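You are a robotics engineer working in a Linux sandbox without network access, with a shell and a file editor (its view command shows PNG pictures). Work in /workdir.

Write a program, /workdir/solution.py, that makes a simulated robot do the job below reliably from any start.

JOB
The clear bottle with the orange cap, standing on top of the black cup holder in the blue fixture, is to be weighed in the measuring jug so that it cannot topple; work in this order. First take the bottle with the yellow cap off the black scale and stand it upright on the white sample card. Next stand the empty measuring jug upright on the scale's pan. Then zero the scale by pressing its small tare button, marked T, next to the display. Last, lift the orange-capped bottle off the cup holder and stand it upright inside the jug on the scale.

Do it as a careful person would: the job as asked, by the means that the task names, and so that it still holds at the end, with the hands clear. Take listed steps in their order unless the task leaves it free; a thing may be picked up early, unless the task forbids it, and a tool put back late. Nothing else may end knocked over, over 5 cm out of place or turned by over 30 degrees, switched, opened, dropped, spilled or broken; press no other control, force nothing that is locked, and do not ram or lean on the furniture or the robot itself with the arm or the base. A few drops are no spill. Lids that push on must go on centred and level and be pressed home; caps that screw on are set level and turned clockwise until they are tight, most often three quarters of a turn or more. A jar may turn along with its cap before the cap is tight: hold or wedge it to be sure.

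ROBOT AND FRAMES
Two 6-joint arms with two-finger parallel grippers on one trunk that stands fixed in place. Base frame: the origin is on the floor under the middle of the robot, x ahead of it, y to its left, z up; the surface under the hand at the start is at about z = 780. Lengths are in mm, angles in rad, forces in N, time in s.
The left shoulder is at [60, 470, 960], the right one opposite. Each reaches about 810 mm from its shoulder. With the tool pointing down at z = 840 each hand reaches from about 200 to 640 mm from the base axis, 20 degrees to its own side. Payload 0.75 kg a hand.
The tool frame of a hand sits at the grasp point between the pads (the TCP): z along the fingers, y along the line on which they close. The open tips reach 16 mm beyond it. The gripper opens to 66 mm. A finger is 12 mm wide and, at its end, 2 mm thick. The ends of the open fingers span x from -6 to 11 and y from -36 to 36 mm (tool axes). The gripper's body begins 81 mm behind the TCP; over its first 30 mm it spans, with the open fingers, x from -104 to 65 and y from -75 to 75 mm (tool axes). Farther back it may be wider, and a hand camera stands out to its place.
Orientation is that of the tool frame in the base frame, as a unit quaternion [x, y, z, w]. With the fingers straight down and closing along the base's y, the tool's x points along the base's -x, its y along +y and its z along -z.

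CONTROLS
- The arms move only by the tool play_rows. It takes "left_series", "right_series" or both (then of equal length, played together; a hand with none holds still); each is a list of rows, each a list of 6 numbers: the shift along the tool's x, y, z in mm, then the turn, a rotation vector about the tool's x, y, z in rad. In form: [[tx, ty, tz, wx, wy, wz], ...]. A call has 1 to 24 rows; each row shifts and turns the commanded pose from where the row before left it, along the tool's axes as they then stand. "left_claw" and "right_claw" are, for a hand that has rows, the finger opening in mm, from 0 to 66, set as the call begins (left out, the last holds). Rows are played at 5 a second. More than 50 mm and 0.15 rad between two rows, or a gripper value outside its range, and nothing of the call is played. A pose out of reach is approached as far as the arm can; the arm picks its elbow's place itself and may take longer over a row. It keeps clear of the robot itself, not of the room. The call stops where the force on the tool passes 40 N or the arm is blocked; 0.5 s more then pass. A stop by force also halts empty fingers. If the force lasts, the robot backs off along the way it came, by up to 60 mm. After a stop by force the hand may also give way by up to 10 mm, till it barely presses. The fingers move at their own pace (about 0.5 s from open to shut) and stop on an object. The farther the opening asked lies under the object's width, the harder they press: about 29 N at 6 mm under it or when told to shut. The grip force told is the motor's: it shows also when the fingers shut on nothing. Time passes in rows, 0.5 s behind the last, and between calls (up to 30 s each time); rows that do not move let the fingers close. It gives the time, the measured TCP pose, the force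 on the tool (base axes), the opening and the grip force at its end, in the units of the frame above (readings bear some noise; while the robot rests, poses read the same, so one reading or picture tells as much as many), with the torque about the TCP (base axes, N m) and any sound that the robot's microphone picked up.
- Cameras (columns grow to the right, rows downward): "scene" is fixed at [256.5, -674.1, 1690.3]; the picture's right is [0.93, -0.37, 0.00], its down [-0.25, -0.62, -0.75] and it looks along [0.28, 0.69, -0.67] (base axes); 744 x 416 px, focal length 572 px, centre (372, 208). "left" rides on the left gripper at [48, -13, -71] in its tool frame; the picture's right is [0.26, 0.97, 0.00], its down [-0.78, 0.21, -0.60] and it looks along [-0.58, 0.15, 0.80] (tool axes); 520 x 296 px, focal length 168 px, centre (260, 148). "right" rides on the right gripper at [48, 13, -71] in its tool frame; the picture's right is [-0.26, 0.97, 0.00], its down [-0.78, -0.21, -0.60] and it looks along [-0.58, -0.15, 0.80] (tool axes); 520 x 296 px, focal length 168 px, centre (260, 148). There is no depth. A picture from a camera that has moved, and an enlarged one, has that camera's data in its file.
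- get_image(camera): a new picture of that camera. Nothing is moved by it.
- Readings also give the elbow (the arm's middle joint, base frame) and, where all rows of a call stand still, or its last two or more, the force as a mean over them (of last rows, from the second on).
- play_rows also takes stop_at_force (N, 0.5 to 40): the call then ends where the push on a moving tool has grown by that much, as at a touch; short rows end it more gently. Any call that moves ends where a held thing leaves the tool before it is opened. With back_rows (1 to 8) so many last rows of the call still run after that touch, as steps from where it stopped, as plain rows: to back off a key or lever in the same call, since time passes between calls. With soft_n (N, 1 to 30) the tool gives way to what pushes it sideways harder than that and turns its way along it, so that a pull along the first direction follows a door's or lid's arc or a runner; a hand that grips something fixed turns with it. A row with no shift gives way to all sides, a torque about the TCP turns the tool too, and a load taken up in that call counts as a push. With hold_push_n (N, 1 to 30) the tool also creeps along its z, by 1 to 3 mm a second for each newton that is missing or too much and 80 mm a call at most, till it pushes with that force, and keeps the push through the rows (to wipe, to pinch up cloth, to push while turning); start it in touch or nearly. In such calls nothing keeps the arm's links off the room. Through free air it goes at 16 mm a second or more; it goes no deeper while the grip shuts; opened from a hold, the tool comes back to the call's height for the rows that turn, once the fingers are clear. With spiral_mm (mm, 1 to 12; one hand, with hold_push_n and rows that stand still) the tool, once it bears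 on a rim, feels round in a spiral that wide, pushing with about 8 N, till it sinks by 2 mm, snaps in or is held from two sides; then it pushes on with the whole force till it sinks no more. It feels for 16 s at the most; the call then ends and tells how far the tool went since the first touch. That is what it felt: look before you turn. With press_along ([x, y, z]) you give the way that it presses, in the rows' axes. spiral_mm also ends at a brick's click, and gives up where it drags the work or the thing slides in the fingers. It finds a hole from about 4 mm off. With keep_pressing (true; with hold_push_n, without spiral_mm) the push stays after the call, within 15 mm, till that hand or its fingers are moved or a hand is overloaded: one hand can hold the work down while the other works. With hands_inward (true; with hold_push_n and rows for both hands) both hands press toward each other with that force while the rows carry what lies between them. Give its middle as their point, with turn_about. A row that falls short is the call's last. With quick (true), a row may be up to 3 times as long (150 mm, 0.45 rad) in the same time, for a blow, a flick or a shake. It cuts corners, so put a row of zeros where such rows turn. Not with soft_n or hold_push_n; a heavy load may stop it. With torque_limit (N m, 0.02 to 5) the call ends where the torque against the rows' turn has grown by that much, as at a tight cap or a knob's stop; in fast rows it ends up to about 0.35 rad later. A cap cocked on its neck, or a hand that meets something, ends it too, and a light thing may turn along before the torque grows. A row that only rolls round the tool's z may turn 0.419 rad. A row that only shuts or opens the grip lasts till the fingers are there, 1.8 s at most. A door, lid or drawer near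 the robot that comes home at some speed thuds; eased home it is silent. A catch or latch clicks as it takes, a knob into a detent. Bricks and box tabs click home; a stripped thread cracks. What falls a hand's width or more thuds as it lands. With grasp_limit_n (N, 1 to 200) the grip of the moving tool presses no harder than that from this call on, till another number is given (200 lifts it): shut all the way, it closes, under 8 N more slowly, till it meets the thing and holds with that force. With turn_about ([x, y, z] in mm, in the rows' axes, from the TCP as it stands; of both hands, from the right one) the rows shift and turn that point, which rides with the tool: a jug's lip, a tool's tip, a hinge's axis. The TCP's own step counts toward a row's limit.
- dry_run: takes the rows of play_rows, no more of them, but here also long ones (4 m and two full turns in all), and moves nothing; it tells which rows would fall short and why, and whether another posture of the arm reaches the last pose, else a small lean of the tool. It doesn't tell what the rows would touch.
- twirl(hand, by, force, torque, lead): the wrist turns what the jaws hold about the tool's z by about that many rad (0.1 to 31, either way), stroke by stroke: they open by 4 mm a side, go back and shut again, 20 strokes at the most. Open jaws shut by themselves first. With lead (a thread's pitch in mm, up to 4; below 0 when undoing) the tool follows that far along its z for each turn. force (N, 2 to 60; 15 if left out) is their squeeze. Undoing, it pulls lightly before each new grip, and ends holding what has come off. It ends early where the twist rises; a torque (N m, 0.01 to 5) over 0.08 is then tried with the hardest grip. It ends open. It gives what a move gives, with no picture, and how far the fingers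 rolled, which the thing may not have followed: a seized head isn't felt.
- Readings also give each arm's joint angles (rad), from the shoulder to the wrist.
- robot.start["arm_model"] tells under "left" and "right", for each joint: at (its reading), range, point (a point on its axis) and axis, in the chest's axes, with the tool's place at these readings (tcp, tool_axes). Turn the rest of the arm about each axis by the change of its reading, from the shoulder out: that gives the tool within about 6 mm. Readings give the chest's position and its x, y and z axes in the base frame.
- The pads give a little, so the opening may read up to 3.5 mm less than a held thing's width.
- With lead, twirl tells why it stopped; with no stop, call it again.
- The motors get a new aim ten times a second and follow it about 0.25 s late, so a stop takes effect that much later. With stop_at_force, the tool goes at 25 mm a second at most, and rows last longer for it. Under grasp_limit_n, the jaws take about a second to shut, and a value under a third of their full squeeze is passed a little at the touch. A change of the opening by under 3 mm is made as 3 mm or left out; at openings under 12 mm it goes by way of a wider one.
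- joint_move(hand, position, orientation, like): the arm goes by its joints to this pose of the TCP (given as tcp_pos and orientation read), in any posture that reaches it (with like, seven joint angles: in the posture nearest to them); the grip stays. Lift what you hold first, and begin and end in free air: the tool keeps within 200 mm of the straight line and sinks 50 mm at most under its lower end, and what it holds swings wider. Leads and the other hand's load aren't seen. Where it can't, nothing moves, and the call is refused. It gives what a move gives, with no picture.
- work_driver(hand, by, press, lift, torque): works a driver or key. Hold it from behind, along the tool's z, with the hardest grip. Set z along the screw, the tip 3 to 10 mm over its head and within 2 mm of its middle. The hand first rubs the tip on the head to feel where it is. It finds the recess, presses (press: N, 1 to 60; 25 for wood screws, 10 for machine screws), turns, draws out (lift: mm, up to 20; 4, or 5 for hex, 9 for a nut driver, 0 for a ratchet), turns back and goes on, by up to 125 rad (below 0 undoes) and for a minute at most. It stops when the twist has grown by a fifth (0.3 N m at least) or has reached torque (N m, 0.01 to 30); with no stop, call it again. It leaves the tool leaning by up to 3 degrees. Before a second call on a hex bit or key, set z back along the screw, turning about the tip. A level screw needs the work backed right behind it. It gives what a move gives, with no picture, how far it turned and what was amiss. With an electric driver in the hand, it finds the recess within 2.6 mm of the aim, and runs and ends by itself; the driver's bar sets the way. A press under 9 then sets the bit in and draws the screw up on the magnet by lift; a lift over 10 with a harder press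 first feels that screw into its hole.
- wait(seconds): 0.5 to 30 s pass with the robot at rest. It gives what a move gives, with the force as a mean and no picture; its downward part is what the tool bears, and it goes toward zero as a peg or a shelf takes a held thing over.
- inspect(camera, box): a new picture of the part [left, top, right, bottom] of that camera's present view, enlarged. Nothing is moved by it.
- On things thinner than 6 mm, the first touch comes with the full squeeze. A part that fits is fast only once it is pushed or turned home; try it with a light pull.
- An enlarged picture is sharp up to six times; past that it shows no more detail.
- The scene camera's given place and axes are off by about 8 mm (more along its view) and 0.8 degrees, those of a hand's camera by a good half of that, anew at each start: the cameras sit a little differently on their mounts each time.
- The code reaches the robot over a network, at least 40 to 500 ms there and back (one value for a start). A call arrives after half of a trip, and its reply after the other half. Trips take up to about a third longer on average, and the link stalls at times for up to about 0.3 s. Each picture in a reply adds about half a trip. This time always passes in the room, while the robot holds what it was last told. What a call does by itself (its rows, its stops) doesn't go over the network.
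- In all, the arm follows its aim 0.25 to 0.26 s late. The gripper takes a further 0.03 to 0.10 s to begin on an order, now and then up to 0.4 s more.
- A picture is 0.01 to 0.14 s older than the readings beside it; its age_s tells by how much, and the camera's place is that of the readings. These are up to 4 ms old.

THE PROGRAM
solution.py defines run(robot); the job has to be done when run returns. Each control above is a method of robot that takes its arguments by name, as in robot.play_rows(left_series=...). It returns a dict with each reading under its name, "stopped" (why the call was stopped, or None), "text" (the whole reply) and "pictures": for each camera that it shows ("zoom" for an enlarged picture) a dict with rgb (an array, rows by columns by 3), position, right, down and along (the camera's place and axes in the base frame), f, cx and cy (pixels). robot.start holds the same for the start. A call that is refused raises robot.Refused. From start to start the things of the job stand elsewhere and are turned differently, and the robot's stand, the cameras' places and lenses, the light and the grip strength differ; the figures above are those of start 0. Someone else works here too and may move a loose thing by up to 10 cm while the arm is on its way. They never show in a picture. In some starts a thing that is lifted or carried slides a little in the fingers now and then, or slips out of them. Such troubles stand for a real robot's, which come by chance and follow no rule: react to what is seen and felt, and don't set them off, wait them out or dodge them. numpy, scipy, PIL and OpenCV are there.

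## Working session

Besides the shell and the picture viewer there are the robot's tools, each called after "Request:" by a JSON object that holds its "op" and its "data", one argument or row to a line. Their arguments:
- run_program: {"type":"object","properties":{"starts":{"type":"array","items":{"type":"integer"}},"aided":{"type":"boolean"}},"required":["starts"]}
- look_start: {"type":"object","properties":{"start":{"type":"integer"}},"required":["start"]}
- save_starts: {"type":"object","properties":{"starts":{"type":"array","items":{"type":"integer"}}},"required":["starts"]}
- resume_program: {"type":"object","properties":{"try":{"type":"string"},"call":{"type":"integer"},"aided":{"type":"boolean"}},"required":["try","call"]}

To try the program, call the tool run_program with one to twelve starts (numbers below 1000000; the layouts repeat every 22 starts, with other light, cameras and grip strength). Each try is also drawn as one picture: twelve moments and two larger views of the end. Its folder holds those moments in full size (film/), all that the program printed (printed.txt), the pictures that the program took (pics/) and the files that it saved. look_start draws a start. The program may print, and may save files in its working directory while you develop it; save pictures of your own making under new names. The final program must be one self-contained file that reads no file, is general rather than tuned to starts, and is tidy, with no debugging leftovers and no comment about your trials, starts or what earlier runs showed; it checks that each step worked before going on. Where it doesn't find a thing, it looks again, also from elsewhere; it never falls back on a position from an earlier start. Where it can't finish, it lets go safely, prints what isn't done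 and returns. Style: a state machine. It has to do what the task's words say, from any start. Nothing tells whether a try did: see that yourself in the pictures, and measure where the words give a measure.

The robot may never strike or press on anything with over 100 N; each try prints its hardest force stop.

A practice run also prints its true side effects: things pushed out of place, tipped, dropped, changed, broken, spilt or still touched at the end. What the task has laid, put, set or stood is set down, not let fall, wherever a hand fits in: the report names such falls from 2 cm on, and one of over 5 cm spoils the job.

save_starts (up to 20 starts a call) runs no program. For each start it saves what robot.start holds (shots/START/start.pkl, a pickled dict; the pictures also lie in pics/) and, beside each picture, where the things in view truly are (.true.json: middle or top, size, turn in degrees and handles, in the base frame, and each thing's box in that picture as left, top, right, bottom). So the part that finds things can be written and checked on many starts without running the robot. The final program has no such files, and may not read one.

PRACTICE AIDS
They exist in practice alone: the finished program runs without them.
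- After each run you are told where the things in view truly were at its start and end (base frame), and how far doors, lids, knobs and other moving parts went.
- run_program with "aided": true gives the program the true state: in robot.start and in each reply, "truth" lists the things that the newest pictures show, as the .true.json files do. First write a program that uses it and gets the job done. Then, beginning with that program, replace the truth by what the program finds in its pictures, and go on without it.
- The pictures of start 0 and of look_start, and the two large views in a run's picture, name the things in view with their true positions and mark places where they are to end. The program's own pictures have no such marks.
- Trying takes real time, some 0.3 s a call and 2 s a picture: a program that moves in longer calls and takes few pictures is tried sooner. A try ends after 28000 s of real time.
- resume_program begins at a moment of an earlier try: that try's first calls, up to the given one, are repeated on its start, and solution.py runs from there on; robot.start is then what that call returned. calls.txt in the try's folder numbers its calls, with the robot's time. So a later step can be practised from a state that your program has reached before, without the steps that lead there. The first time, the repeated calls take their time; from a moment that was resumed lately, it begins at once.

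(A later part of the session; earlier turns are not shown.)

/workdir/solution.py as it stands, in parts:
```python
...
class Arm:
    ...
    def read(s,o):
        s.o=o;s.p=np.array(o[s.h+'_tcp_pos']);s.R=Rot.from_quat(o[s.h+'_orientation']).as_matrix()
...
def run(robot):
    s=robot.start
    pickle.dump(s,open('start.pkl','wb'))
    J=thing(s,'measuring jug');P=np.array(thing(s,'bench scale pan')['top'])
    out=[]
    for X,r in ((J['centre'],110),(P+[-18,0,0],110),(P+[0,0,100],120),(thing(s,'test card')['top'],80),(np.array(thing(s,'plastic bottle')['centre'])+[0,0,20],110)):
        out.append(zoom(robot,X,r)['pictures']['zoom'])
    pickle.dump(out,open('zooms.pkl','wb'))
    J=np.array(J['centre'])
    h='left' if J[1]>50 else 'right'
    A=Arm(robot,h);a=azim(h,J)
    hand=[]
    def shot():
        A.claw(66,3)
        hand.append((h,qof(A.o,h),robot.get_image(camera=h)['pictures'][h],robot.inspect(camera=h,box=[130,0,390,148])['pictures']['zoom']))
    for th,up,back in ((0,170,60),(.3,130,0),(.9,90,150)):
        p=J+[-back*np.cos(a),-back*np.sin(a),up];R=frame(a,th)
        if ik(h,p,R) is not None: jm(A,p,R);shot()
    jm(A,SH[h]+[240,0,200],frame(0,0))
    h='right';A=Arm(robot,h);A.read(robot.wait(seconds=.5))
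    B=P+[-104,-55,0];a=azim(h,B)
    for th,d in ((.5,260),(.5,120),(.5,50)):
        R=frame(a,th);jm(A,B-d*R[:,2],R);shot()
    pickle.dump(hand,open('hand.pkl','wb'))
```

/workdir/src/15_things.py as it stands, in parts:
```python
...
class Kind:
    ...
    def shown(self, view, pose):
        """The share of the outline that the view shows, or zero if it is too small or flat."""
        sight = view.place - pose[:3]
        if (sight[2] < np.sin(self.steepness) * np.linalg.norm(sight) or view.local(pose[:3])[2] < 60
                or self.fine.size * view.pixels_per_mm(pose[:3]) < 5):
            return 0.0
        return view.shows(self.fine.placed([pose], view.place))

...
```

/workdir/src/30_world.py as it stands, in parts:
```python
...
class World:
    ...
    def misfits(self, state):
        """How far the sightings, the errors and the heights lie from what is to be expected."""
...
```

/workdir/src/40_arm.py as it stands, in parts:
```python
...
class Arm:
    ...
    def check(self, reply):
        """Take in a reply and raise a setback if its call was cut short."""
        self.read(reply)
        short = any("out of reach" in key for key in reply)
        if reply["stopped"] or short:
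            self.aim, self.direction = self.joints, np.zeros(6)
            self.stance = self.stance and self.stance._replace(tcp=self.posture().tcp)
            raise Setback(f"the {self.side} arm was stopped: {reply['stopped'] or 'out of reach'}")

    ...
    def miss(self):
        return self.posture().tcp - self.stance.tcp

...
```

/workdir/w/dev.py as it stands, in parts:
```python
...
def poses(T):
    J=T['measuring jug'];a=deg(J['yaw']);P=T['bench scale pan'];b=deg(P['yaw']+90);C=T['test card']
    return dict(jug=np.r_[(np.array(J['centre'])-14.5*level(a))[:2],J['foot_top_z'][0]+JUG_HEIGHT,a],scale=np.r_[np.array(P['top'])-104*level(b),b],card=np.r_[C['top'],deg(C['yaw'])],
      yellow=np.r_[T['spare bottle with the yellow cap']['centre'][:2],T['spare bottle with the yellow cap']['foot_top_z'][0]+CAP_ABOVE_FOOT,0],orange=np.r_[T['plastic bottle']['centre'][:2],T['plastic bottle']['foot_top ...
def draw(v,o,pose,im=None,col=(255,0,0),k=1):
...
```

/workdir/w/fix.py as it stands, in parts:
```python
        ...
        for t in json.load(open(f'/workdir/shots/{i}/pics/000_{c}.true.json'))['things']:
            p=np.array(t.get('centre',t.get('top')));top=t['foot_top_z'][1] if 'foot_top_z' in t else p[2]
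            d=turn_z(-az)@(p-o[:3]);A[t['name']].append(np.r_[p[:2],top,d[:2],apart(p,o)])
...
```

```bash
            off = np.linalg.norm(np.cross(balls[:, None], sights[None]), axis=-1)
            return np.clip((np.r_[[75] * 10, [130] * 3][:, None] - off) / 40, 0, 1).max(0).sum()

        return sorted((in_front(side, heading, radius, SAFE_Z) for heading in deg([-25, 0, -50, -70, 15])
                       for radius in (240, 330) if radius < 300 or heading > deg(-40)), key=hidden)
E
cat > src/70_job.py <<'E'


# ----------------------------------------------------------------------------------- the job

class State(Enum):
    SURVEY = auto()
    CALIBRATE = auto()
    CLEAR_SCALE = auto()
    PLACE_JUG = auto()
    TARE = auto()
    PLACE_BOTTLE = auto()
    REVIEW = auto()
    RECOVER = auto()
    GIVE_UP = auto()
    DONE = auto()


STEPS = {State.CLEAR_SCALE: "stand the yellow-capped bottle on the card",
         State.PLACE_JUG: "stand the jug on the scale",
         State.TARE: "zero the scale",
         State.PLACE_BOTTLE: "stand the orange-capped bottle in the jug"}
VISITS_ALLOWED = 6


class Job:
    """The state machine. Each state does one thing, checks it and names the next state."""

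    def __init__(self, robot):
        self.robot, self.world = robot, World()
        self.eyes, self.planner = Eyes(robot, self.world), Planner(self.world)
        self.arms = {side: Arm(robot, self.world, side) for side in SIDES}
        self.parked, self.grip, self.tared = set(), None, False

    def run(self):
        handlers = {State.SURVEY: self.survey, State.CALIBRATE: self.calibrate,
                    State.CLEAR_SCALE: self.clear_scale, State.PLACE_JUG: self.place_jug,
                    State.TARE: self.tare, State.PLACE_BOTTLE: self.place_bottle,
                    State.REVIEW: self.review, State.RECOVER: self.recover,
                    State.GIVE_UP: self.give_up}
        state, visits = State.SURVEY, Counter()
        while state is not State.DONE:
            visits[state] += 1
            if visits[state] > VISITS_ALLOWED * (2 if state is State.RECOVER else 1):
                state = State.GIVE_UP
            try:
                state = handlers[state]()
            except (Setback, self.robot.Refused) as why:
                print(f"{state.name}: {why}")
                state = State.RECOVER

    # What is done so far.

    def stands_at(self, kind, point, within):
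        return kind in self.world and apart(self.world[kind], point) < within

    def is_done(self, step):
        world = self.world
        if step is State.CLEAR_SCALE:
            return CARD in world and self.stands_at(YELLOW, world[CARD], 14)
        if step is State.TARE:
            return self.tared
        filled = (JUG in world and self.stands_at(ORANGE, world[JUG], 25)
                  and world[ORANGE][2] < HOLDER_Z)
        if step is State.PLACE_BOTTLE:
            return filled
        return (SCALE in world and self.stands_at(JUG, world.pan(), 20 if filled else 14)
                and (filled or self.planner.handle_misfit(world[JUG][3]) < deg(28)))

    def next_step(self):
        if any(kind not in self.world for kind in KINDS):
            return State.RECOVER
        return next((step for step in STEPS if not self.is_done(step)), State.REVIEW)

    # The states.

    def survey(self):
        """Clear the scene camera's view and find the things."""
        for choice in range(3):
            self.park(choice)
            if len(self.eyes.look()) == len(KINDS):
                break
        return State.CALIBRATE

    def calibrate(self):
        """Let each hand look at the things from several sides, to learn where it truly is."""
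        for side in SIDES:
            self.work_with(side)
            self.eyes.take(self.arms[side])
            for pitch, z in ((deg(15), 1180), (deg(50), 1130), (0.0, 1130)):
                self.look_from(side, pitch, z)
        if ORANGE in self.world and self.planner.fixture is None:
            self.planner.fixture = self.world[ORANGE]
        return self.next_step()

    def clear_scale(self):
        self.move(YELLOW, lambda: self.world[CARD][:3] * (1, 1, 0) + (CARD_Z + YELLOW.height) * UP)
        return self.next_step()

    def place_jug(self):
        self.tared = False
        self.move(JUG, lambda: self.world.pan() * (1, 1, 0) + (PAN_Z + JUG.height) * UP)
        return self.next_step()

    def tare(self):
        """Press the button with the shut fingers and read the display."""
        presses = self.planner.button_presses()
        if not presses:
            raise Setback("the tare button cannot be reached")
        arm = self.work_with("right")

        def on_button():
            return self.planner.on_button(in_frame(BUTTON_ON_SCALE, self.world[SCALE]), *presses[0])

        self.go_to(arm, on_button().shifted(HOVER * UP))
        self.eyes.look(arm)
        if self.next_step() is not State.TARE:
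            return self.next_step()
        arm.claw(SHUT)
        arm.glide(on_button().shifted(30 * UP), pace=12)
        arm.settle(on_button().shifted(12 * UP), pace=8, within=1.5)
        arm.touch_down(36)
        arm.glide(on_button().shifted(HOVER * UP), pace=15)
        arm.claw(OPEN)
        self.tared = self.eyes.reads_zero(arm)
        if not self.tared:
            raise Setback("the display does not show zero")
        return self.next_step()

    def place_bottle(self):
        self.move(ORANGE, lambda: self.world[JUG][:3] * (1, 1, 0) + (PAN_Z + JUG_FLOOR + ORANGE.height) * UP)
        return self.next_step()

    def review(self):
        """With the hands clear, see that everything still stands."""
        self.park()
        self.eyes.look()
        if self.next_step() is not State.REVIEW:
            return self.next_step()
        print("The job is done.")
        return State.DONE

    def recover(self):
        """Get the hands free and clear, and look at everything afresh."""
        self.let_go()
        self.park()
        self.eyes.look()
        if any(kind not in self.world for kind in KINDS):
            return State.SURVEY
        return self.next_step()

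    def give_up(self):
        for tidy_up in (self.let_go, self.park):
            try:
                tidy_up()
            except (Setback, self.robot.Refused) as why:
                print(f"{State.GIVE_UP.name}: {why}")
        for step, words in STEPS.items():
            if not self.is_done(step):
                print("Not done:", words)
        return State.DONE

    # The parts of the steps.

    def withdraw(self, arm):
        """Bring a hand up to where it can swing freely."""
        if arm.stance:
            gate = self.planner.gate(arm.side, arm.stance)
            if gate.distance(arm.stance) > 25:
                arm.glide(gate, pace=30)

    def go_to(self, arm, stance):
        """Bring an empty hand, by way of free air, to a stance near the things."""
        near = arm.stance and arm.stance.distance(stance) < 25
        if not near:
            self.withdraw(arm)
            arm.jump(self.planner.gate(arm.side, stance))
        arm.settle(stance, pace=25, within=4)

    def park(self, choice=0, sides=SIDES):
        for side in sides:
            arm = self.arms[side]
            self.withdraw(arm)
            arm.jump(self.planner.parks(side, self.robot.start["pictures"]["scene"]["position"])[2 * choice])
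            self.parked.add(side)

    def work_with(self, side):
        """Get the other arm out of the way."""
        self.park(sides=[other for other in SIDES if other != side and other not in self.parked])
        self.parked.discard(side)
        return self.arms[side]

    def look_from(self, side, pitch, z):
        """Look from the stance of this pitch and height that shows most of the things."""
        obstacles = self.planner.obstacles()
        stances = [in_front(side, heading, radius + 120 * np.sin(pitch), z, pitch)
                   for heading in deg(np.arange(0, 71, 10)) for radius in (240, 300, 360, 420)]
        stances = [stance for stance in stances if self.planner.room(side, stance, obstacles) > 60]
        arm = self.arms[side]
        self.withdraw(arm)
        arm.jump(max(stances, key=lambda stance: sum(
            max(self.eyes.expects(side, stance, kind) - 0.6, 0) / (400 + apart(stance.tcp, self.world[kind]))
            for kind in KINDS if kind in self.world)))
        arm.claw(OPEN)
        self.eyes.look(arm)

    def move(self, kind, destination):
        """Pick a thing up and stand it where `destination` says at the time."""
        grip = self.planner.transfer(kind, destination())
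        if grip is None:
            raise Setback(f"no hand can bring {kind.name} to its place")
        arm = self.work_with(grip.side)
        self.go_to(arm, self.planner.hover(grip.side, grip.stance))
        if kind not in self.eyes.look(arm):
            self.world.forget(kind)
            raise Setback(f"{kind.name} is not where it was")
        planned, grip = grip, self.planner.regrip(grip)
        if (planned.stance.distance(grip.stance) > 15 or not self.planner.set_downs(grip, destination())
                or kind is JUG and not self.planner.on_plain_wall(grip, deg(8))):
            return
        self.pick_up(arm, grip)
        self.carry(arm, destination)
        self.put_down(arm, destination())

    def pick_up(self, arm, grip):
        arm.glide(self.planner.backed(arm.side, grip.stance, 42), pace=10)
        if np.linalg.norm(arm.miss()) > 4:
            arm.glide(arm.stance)
        arm.glide(self.planner.backed(arm.side, grip.stance, 14), pace=10)
        arm.settle(grip.stance, pace=6)
        arm.claw(SHUT)
        self.grip = grip
        self.world.forget(grip.kind)
        self.check_grip(arm)

    def check_grip(self, arm):
        low, high = (0.8, 9) if self.grip.kind is JUG else (30, 47)
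        if not low < arm.width < high:
            raise Setback(f"{self.grip.kind.name} is not in the fingers")

    def carry(self, arm, destination):
        """Take the held thing to over its place, and follow if that is moved meanwhile."""
        grip, standing = self.grip, [kind for kind in KINDS if kind is not self.grip.kind]
        for _ in range(3):
            point = destination()
            ends = self.planner.set_downs(grip, point)
            way = ends and (self.way_from_holder(arm, ends[0][1]) if grip.kind is ORANGE
                            else self.planner.route(grip, arm.stance, ends[0][1]))
            if not way:
                raise Setback(f"{grip.kind.name} cannot be brought to its place")
            for stance in way:
                arm.glide(stance, pace=16 if arm.stance.distance(stance) > 60 else 7)
                self.check_grip(arm)
            self.eyes.look(kinds=standing)
            if apart(point, destination()) < 10:
                return
        raise Setback(f"the place for {grip.kind.name} keeps moving")

    def way_from_holder(self, arm, end):
        """Straight up, back over the fixture, then across and down to just over the jug."""
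        over = end.shifted((JUG_HEIGHT + 22) * UP)
        if apart(arm.stance.tcp, self.planner.fixture) > 40:
            return [over]
        lifted = arm.stance.shifted(18 * UP)
        drawn = self.planner.backed(arm.side, lifted, 45).shifted(18 * UP)
        return [lifted, drawn, over.shifted((drawn.tcp[2] - over.tcp[2]) * UP), over]

    def put_down(self, arm, point):
        """Lower the held thing until it stands, let go, draw back and look at it."""
        grip = self.grip
        end = self.planner.holding(grip, point, arm.stance.turn)
        if grip.kind is ORANGE:
            for height in (JUG_HEIGHT + 12, JUG_HEIGHT - 25, 65):
                arm.settle(end.shifted(height * UP), pace=9, within=3)
                self.check_grip(arm)
        arm.settle(end.shifted(16 * UP), pace=8, within=3)
        arm.touch_down(44)
        self.release(arm)
        if grip.kind not in self.eyes.look(arm):
            self.world.forget(grip.kind)
            raise Setback(f"{grip.kind.name} is not seen standing")

    def release(self, arm):
        grip = self.grip
        arm.relax()
        pose = self.planner.carried(grip, arm.stance)
        pose[2] = self.eyes.grounds(grip.kind, pose)[0] + grip.kind.height
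        arm.claw(OPEN)
        self.grip = None
        self.world.put(grip.kind, pose)
        arm.glide(self.planner.hover(arm.side, arm.stance.shifted(3 * UP)), pace=10)

    def let_go(self):
        if self.grip:
            arm = self.arms[self.grip.side]
            self.grip = None
            arm.claw(OPEN)
            arm.glide(self.planner.hover(arm.side, arm.stance), pace=10)


def run(robot):
    Job(robot).run()
E
python3 - <<'E'
p='/workdir/src/00_head.py';s=open(p).read()
s=s.replace("WORK_AREA = ((170.0, 860.0), (-620.0, 620.0))","WORK_AREA = ((170.0, 860.0), (-620.0, 620.0))\nCLEAR_AREA = ((280.0, 620.0), (-350.0, 390.0))")
open(p,'w').write(s)
E
cat > w/t5.py <<'E'
exec(open('/workdir/w/dev.py').read())
for i in range(22):
    s,T=shot(i);W=World();P=Planner(W);t=time.time()
    for n,k in dict(yellow=YELLOW,orange=ORANGE,card=CARD,jug=JUG,scale=SCALE).items(): W.put(k,T[n])
    P.fixture=T['orange'];out=[]
    for k,pt in ((YELLOW,np.r_[T['card'][:2],CARD_Z+YELLOW.height]),(JUG,np.r_[W.pan()[:2],PAN_Z+JUG.height]),(ORANGE,np.r_[W.pan()[:2],802+ORANGE.height])):
        if k is ORANGE:
            b=P.button_presses();st=b and P.on_button(in_frame(BUTTON_ON_SCALE,W[SCALE]),*b[0])
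            out.append('btn '+(f'{np.degrees(b[0]).round()} room{P.room("right",st,P.obstacles(),opening=0):.0f} way{P.room_along("right",[P.gate("right",st),st.shifted(70*UP)],P.obstacles()):.0f}' if b else 'NONE'))
        g=P.transfer(k,pt)
        if g is None: out.append('NONE');W.put(k,np.r_[pt,0]);continue
        c,e=P.set_downs(g,pt)[0];r=P.route(g,g.stance,e) if k is not ORANGE else None
        out.append(f'{g.side[0]} p{np.degrees(g.stance.pitch):.0f}'+(f' t{np.degrees(g.stance.turn):.0f}>{np.degrees(e.turn):.0f}' if k is JUG else '')+f' c{c:.0f}'+(f' n{len(r)} z{P.carried(g,r[0])[2]-k.height:.0f} rm{P.room_along(g.side,r,P.obstacles(k),g):.0f}' if r else ''))
        W.put(k,P.carried(g,e))
    print(i,' | '.join(out),round(time.time()-t,1))
E
python3 w/t5.py
```

```text
0 l p30 c22 n2 z824 rm110 | l p0 t-15>30 c16 n2 z824 rm87 | btn [36.  0.] room31 way34 | r p90 c47 0.8
1 l p60 c31 n2 z824 rm60 | l p30 t0>0 c19 n2 z824 rm108 | btn [36.  0.] room31 way38 | r p90 c47 0.6
2 l p70 c37 n2 z824 rm43 | r p30 t0>-60 c42 n2 z824 rm103 | btn [36. 30.] room31 way26 | r p90 c47 0.9
3 l p60 c31 n2 z824 rm60 | r p15 t-45>-15 c17 n2 z824 rm69 | btn [36.  0.] room27 way43 | r p90 c47 1.1
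4 l p45 c24 n2 z824 rm86 | l p30 t-30>30 c34 n2 z824 rm124 | btn [36.  0.] room31 way38 | r p90 c47 0.8
5 l p70 c37 n3 z824 rm9 | r p15 t45>45 c23 n2 z824 rm62 | btn [36. 30.] room31 way27 | r p90 c47 0.5
6 l p30 c16 n2 z824 rm84 | l p0 t30>30 c12 n2 z824 rm80 | btn [36.  0.] room26 way34 | r p90 c47 1.0
7 l p45 c24 n2 z824 rm62 | l p30 t0>30 c29 n2 z824 rm70 | btn [36. 30.] room11 way17 | r p90 c47 0.7
8 l p60 c31 n3 z824 rm60 | l p42 t-15>0 c25 n2 z824 rm13 | btn [36.  0.] room31 way40 | r p90 c47 0.9
9 l p45 c24 n2 z824 rm86 | l p0 t15>-15 c9 n2 z824 rm80 | btn [36.  0.] room31 way33 | r p90 c47 0.7
10 r p70 c116 n2 z880 rm16 | r p0 t0>-45 c20 n3 z824 rm34 | btn [36. 30.] room31 way15 | r p90 c48 0.7
11 l p45 c24 n2 z824 rm86 | l p30 t15>-45 c38 n2 z824 rm30 | btn [36.  0.] room31 way38 | r p90 c47 0.4
12 l p60 c31 n2 z824 rm60 | r p30 t0>-30 c35 n2 z824 rm115 | btn [36.  0.] room28 way42 | r p90 c47 0.6
13 l p45 c24 n2 z824 rm86 | l p15 t-75>15 c27 n2 z824 rm88 | btn [36.  0.] room31 way36 | r p90 c47 0.4
14 l p45 c24 n2 z824 rm34 | l p30 t15>-45 c38 n2 z824 rm107 | btn [36.  0.] room31 way39 | r p90 c47 0.5
15 l p45 c24 n2 z824 rm74 | l p30 t-30>30 c34 n2 z824 rm97 | btn [36.  0.] room31 way39 | r p90 c47 0.3
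16 l p30 c16 n2 z824 rm51 | l p0 t15>-15 c9 n2 z824 rm101 | btn [36.  0.] room31 way33 | r p90 c47 0.3
17 r p70 c37 n2 z824 rm64 | r p0 t-30>-60 c21 n2 z824 rm20 | btn [36. 30.] room31 way17 | r p84 c115 0.6
18 l p70 c37 n3 z824 rm42 | r p15 t-15>-75 c38 n2 z824 rm65 | btn [36. 30.] room31 way25 | r p90 c47 0.5
19 r p60 c66 n2 z824 rm45 | r p0 t45>15 c9 n2 z824 rm91 | btn [36. 30.] room31 way18 | r p90 c89 0.5
20 l p60 c31 n2 z824 rm60 | l p42 t60>-15 c41 n2 z824 rm68 | btn [ 24. -60.] room3 way29 | r p90 c83 0.4
21 l p30 c16 n2 z824 rm110 | l p15 t0>15 c14 n2 z824 rm73 | btn [36.  0.] room31 way36 | r p90 c47 0.3
```

```bash
cd /workdir && df -h . | tail -1 && cat > w/hook.py <<'E'


# DEV HOOK
import pickle as _pk, time as _time, traceback as _tb, builtins as _bi
np.set_printoptions(precision=1, suppress=True, linewidth=220)
_S = dict(t=0, truth={}, n=0, pic=0)
def say(*a): open('log.txt', 'a').write(' '.join(str(x) for x in a) + '\n')
def print(*a): say('PRINT', *a); _bi.print(*a)
_N = {YELLOW: 'Y', ORANGE: 'O', JUG: 'J', CARD: 'C', SCALE: 'S'}
_TN = {'spare bottle with the yellow cap': 'Y', 'plastic bottle': 'O', 'measuring jug': 'J', 'test card': 'C', 'bench scale pan': 'S'}
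class _Proxy:
    def __init__(s, r): s.r = r; s.start = r.start; s.Refused = r.Refused
    def __getattr__(s, n):
        def f(**k):
            _S['n'] += 1
            o = getattr(s.r, n)(**k)
            _S['t'] = o.get('time', _S['t'])
            if o.get('stopped') or any('out of reach' in x for x in o): say('  STOPPED', o['text'][:300].replace('\n', ' | '))
            for x in o:
                if 'sound' in x or 'hear' in x: say('  SOUND', _S['t'], x, o[x])
            for t in o.get('truth', []):
                if t['name'] in _TN:
                    k = _TN[t['name']]; v = np.r_[t.get('centre', t.get('top')), t.get('yaw', 0), t.get('tilt', 0), t.get('foot_top_z', [0])[0]]
                    if k not in _S['truth'] or abs(v - _S['truth'][k]).max() > 1.5:
                        _S['truth'][k] = v; say('      truth', k, v.tolist(), {a: b for a, b in t.items() if a not in ('name', 'centre', 'top', 'yaw', 'tilt', 'foot_top_z', 'size', 'box', 'handles')} or '')
            return o
        return f
def _wrap(cls, name, after=None, before=None):
    old = getattr(cls, name)
    def new(s, *a, **k):
        if before: before(s, *a, **k)
        r = old(s, *a, **k)
        if after: after(s, r, *a, **k)
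        return r
    setattr(cls, name, new)
def _st(s): return f'{s.tcp.round().tolist()} p{np.degrees(s.pitch):.0f} t{np.degrees(s.turn):.0f}'
for _n in ('survey', 'calibrate', 'clear_scale', 'place_jug', 'tare', 'place_bottle', 'review', 'recover', 'give_up'):
    _wrap(Job, _n, before=lambda s, n=_n: say(f'== {n} t={_S["t"]:.0f} call={_S["n"]} cpu={_time.process_time():.0f}'))
for _n in ('pick_up', 'carry', 'put_down', 'release'):
    _wrap(Job, _n, before=lambda s, *a, n=_n: say(f' - {n} t={_S["t"]:.0f} call={_S["n"]}'))
_wrap(Arm, 'glide', after=lambda s, r, st, *a, **k: say('   glide', s.side[0], _st(st), 'miss', s.miss(), 'w', s.width, 'c', _S['n']))
_wrap(Arm, 'jump', after=lambda s, r, st: say('   jump', s.side[0], _st(st), 'miss', s.miss()))
_wrap(Arm, 'claw', after=lambda s, r, o: say('   claw', o, s.width, 'miss', s.miss()))
_wrap(Arm, 'relax', after=lambda s, r: say('   relax', _st(s.stance), 'miss', s.miss()))
_wrap(World, 'put', after=lambda s, r, k, p: say('    put', _N[k], p * [1, 1, 1, 57.3]))
def _best(s, r, view, fits):
    top = sorted(fits, key=lambda f: -f[1])[:1]
    if top: _S.setdefault('b', []).append(f'{_N[s]}{"h" if view.size[0] < 600 else "z" if view.f > 620 else "s"}{"+" if r is not None else "-"}{top[0][1]:.2f}/{s.shown(view, top[0][0]):.1f}')
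_wrap(Kind, 'best', after=_best)
def _look(s, r, arm=None, kinds=None):
    w = s.world
    m = w.misfits(np.r_[w.errors / DOUBT, w.spots.ravel()])[:3 * len(w.sightings)].reshape(-1, 3)
    names = {v: _N[k] for k, v in w.spot_of.items()}
    say('  look', arm and arm.side, 'c', _S['n'], 'seen', ''.join(_N[k] for k in KINDS if k in r), ' '.join(_S.pop('b', [])))
    say('    new', ' '.join(f'{g.camera.name[0]}{names.get(g.spot, "?")}{x.round(1).tolist()}' for g, x in list(zip(w.sightings, m))[_S.get('ns', 0):]), 'rms', m.std(0).round(2).tolist())
    _S['ns'] = len(w.sightings)
    say('    at', ' '.join(f'{_N[k]}{(w[k] * [1, 1, 1, 57.3]).round().astype(int).tolist()}' for k in KINDS if k in w))
    if arm: e = w.errors[ERRORS_OF[arm.side]]; say('    err', e[:3], np.degrees(e[3:]), 'mount', s.mount_shift.get(arm.side), round(s.mount_score[arm.side], 2))
    _pk.dump((w.errors, w.spots, w.heights, [(tuple(g.camera), *g[1:]) for g in w.sightings]), open('world.pkl', 'wb'))
_wrap(Eyes, 'look', after=_look)
def _take(s, r, arm=None, box=None):
    v = r[1]
    _pk.dump(dict(jpg=cv2.imencode('.png', v.rgb)[1], free=cv2.imencode('.png', v.free.astype('u1'))[1], f=v.f, centre=v.centre, place=v.place, axes=v.axes, things={_N[k]: s.world[k] for k in KINDS if k in s.world}, truth=dict(_S['truth'])), open(f'v{_S["n"]:03d}_{r[0].name}{"_z" if box else ""}.pkl', 'wb'))
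_wrap(Eyes, 'take', after=_take)
_ink = reads_zero
def reads_zero(ink):
    cv2.imwrite(f'ink{_S["n"]:03d}.png', ink.astype('u1') * 255); r = _ink(ink); say('  zero?', r); return r
_run = run
def run(robot):
    try: _run(_Proxy(robot))
    except Exception: print(_tb.format_exc())
    say('end t', _S['t'], 'calls', _S['n'], 'cpu', _time.process_time())
E
cat > w/build.sh <<'E'
#!/bin/sh
cd /workdir; cat src/*.py > solution.py; [ "$1" = dev ] && cat w/hook.py >> solution.py; python3 -c "import ast;ast.parse(open('solution.py').read())" && wc -l solution.py
E
chmod +x w/build.sh; w/build.sh dev
```

```text
/dev/vda        252G  1.9G   80G   3% /
1499 solution.py
```

Request:
{"op": "run_program", "data": {
  "starts": [0],
  "aided": true
}}

```text
start 0: the program ran to its end; ended at 261 s after 155 calls; force stops 0; side effects: none; picture: runs/010_start0/film.png
truly, at the start (base frame, mm): spare bottle with the yellow cap middle [398.0, 43.0, 893.0], turned -90.0 degrees; test card top [629.0, 194.0, 782.0], turned -140.0 degrees; measuring jug middle [388.0, 384.0, 852.0], turned 108.0 degrees; bench scale pan top [398.0, 43.0, 798.0], turned -90.0 degrees; bench scale tare button middle [294.0, -12.0, 799.0], slid to -0.0 (shut 0.0, open 2.0); plastic bottle middle [740.0, -281.0, 1111.0], turned 44.0 degrees; bottle cap middle [398.0, 43.0, 983.0], turned -90.0 degrees; clamp lever middle [624.0, -295.0, 954.0], turned to 0.0 degrees (shut 0.0, open 75.0); hex key middle [520.0, -510.0, 782.0], turned -70.0 degrees; brass thumb screw middle [636.0, -302.0, 921.0], turned to 0.0 degrees (shut 0.0, open 360.0); front hold-down finger middle [696.0, -320.0, 1019.0], turned to 0.0 degrees (shut 0.0, open 80.0)
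truly, at the end (base frame, mm): spare bottle with the yellow cap middle [628.0, 196.0, 878.0], turned -64.0 degrees; test card top [629.0, 194.0, 782.0], turned -140.0 degrees; measuring jug middle [388.0, 54.0, 870.0], turned 109.0 degrees; bench scale pan top [398.0, 43.0, 798.0], turned -90.0 degrees; bench scale tare button middle [294.0, -12.0, 799.0], slid to -0.0 (shut 0.0, open 2.0); plastic bottle middle [381.0, 46.0, 897.0], turned 84.0 degrees; jug top [392.0, 40.0, 802.0], turned 109.0 degrees; bottle cap middle [650.0, 733.0, 1000.0], turned -60.0 degrees
truly, parts that move: bench scale tare button slides from 0 (shut) to 2 (open) mm: -0 at the start, -0 to 2 on the way, -0 at the end; clamp lever turns from 0 (shut) to 75 (open) degrees: 0 at the start, 0 to 0 on the way, 0 at the end; brass thumb screw turns from 0 (shut) to 360 (open) degrees: 0 at the start, 0 to 0 on the way, 0 at the end; front hold-down finger turns from 0 (shut) to 80 (open) degrees: 0 at the start, 0 to 0 on the way, 0 at the end; black star knob turns from 0 (shut) to 270 (open) degrees: 0 at the start, 0 to 0 on the way, 0 at the end; front probe tip slides from 0 (shut) to 4 (open) mm: 3.2 at the start, 3.2 to 3.3 on the way, 3.3 at the end; rear hold-down finger turns from 0 (shut) to 80 (open) degrees: -0 at the start, -0 to -0 on the way, -0 at the end; rear steel lock screw turns from 0 (shut) to 180 (open) degrees: 0 at the start, 0 to 0 on the way, 0 at the end
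The job is done.
```

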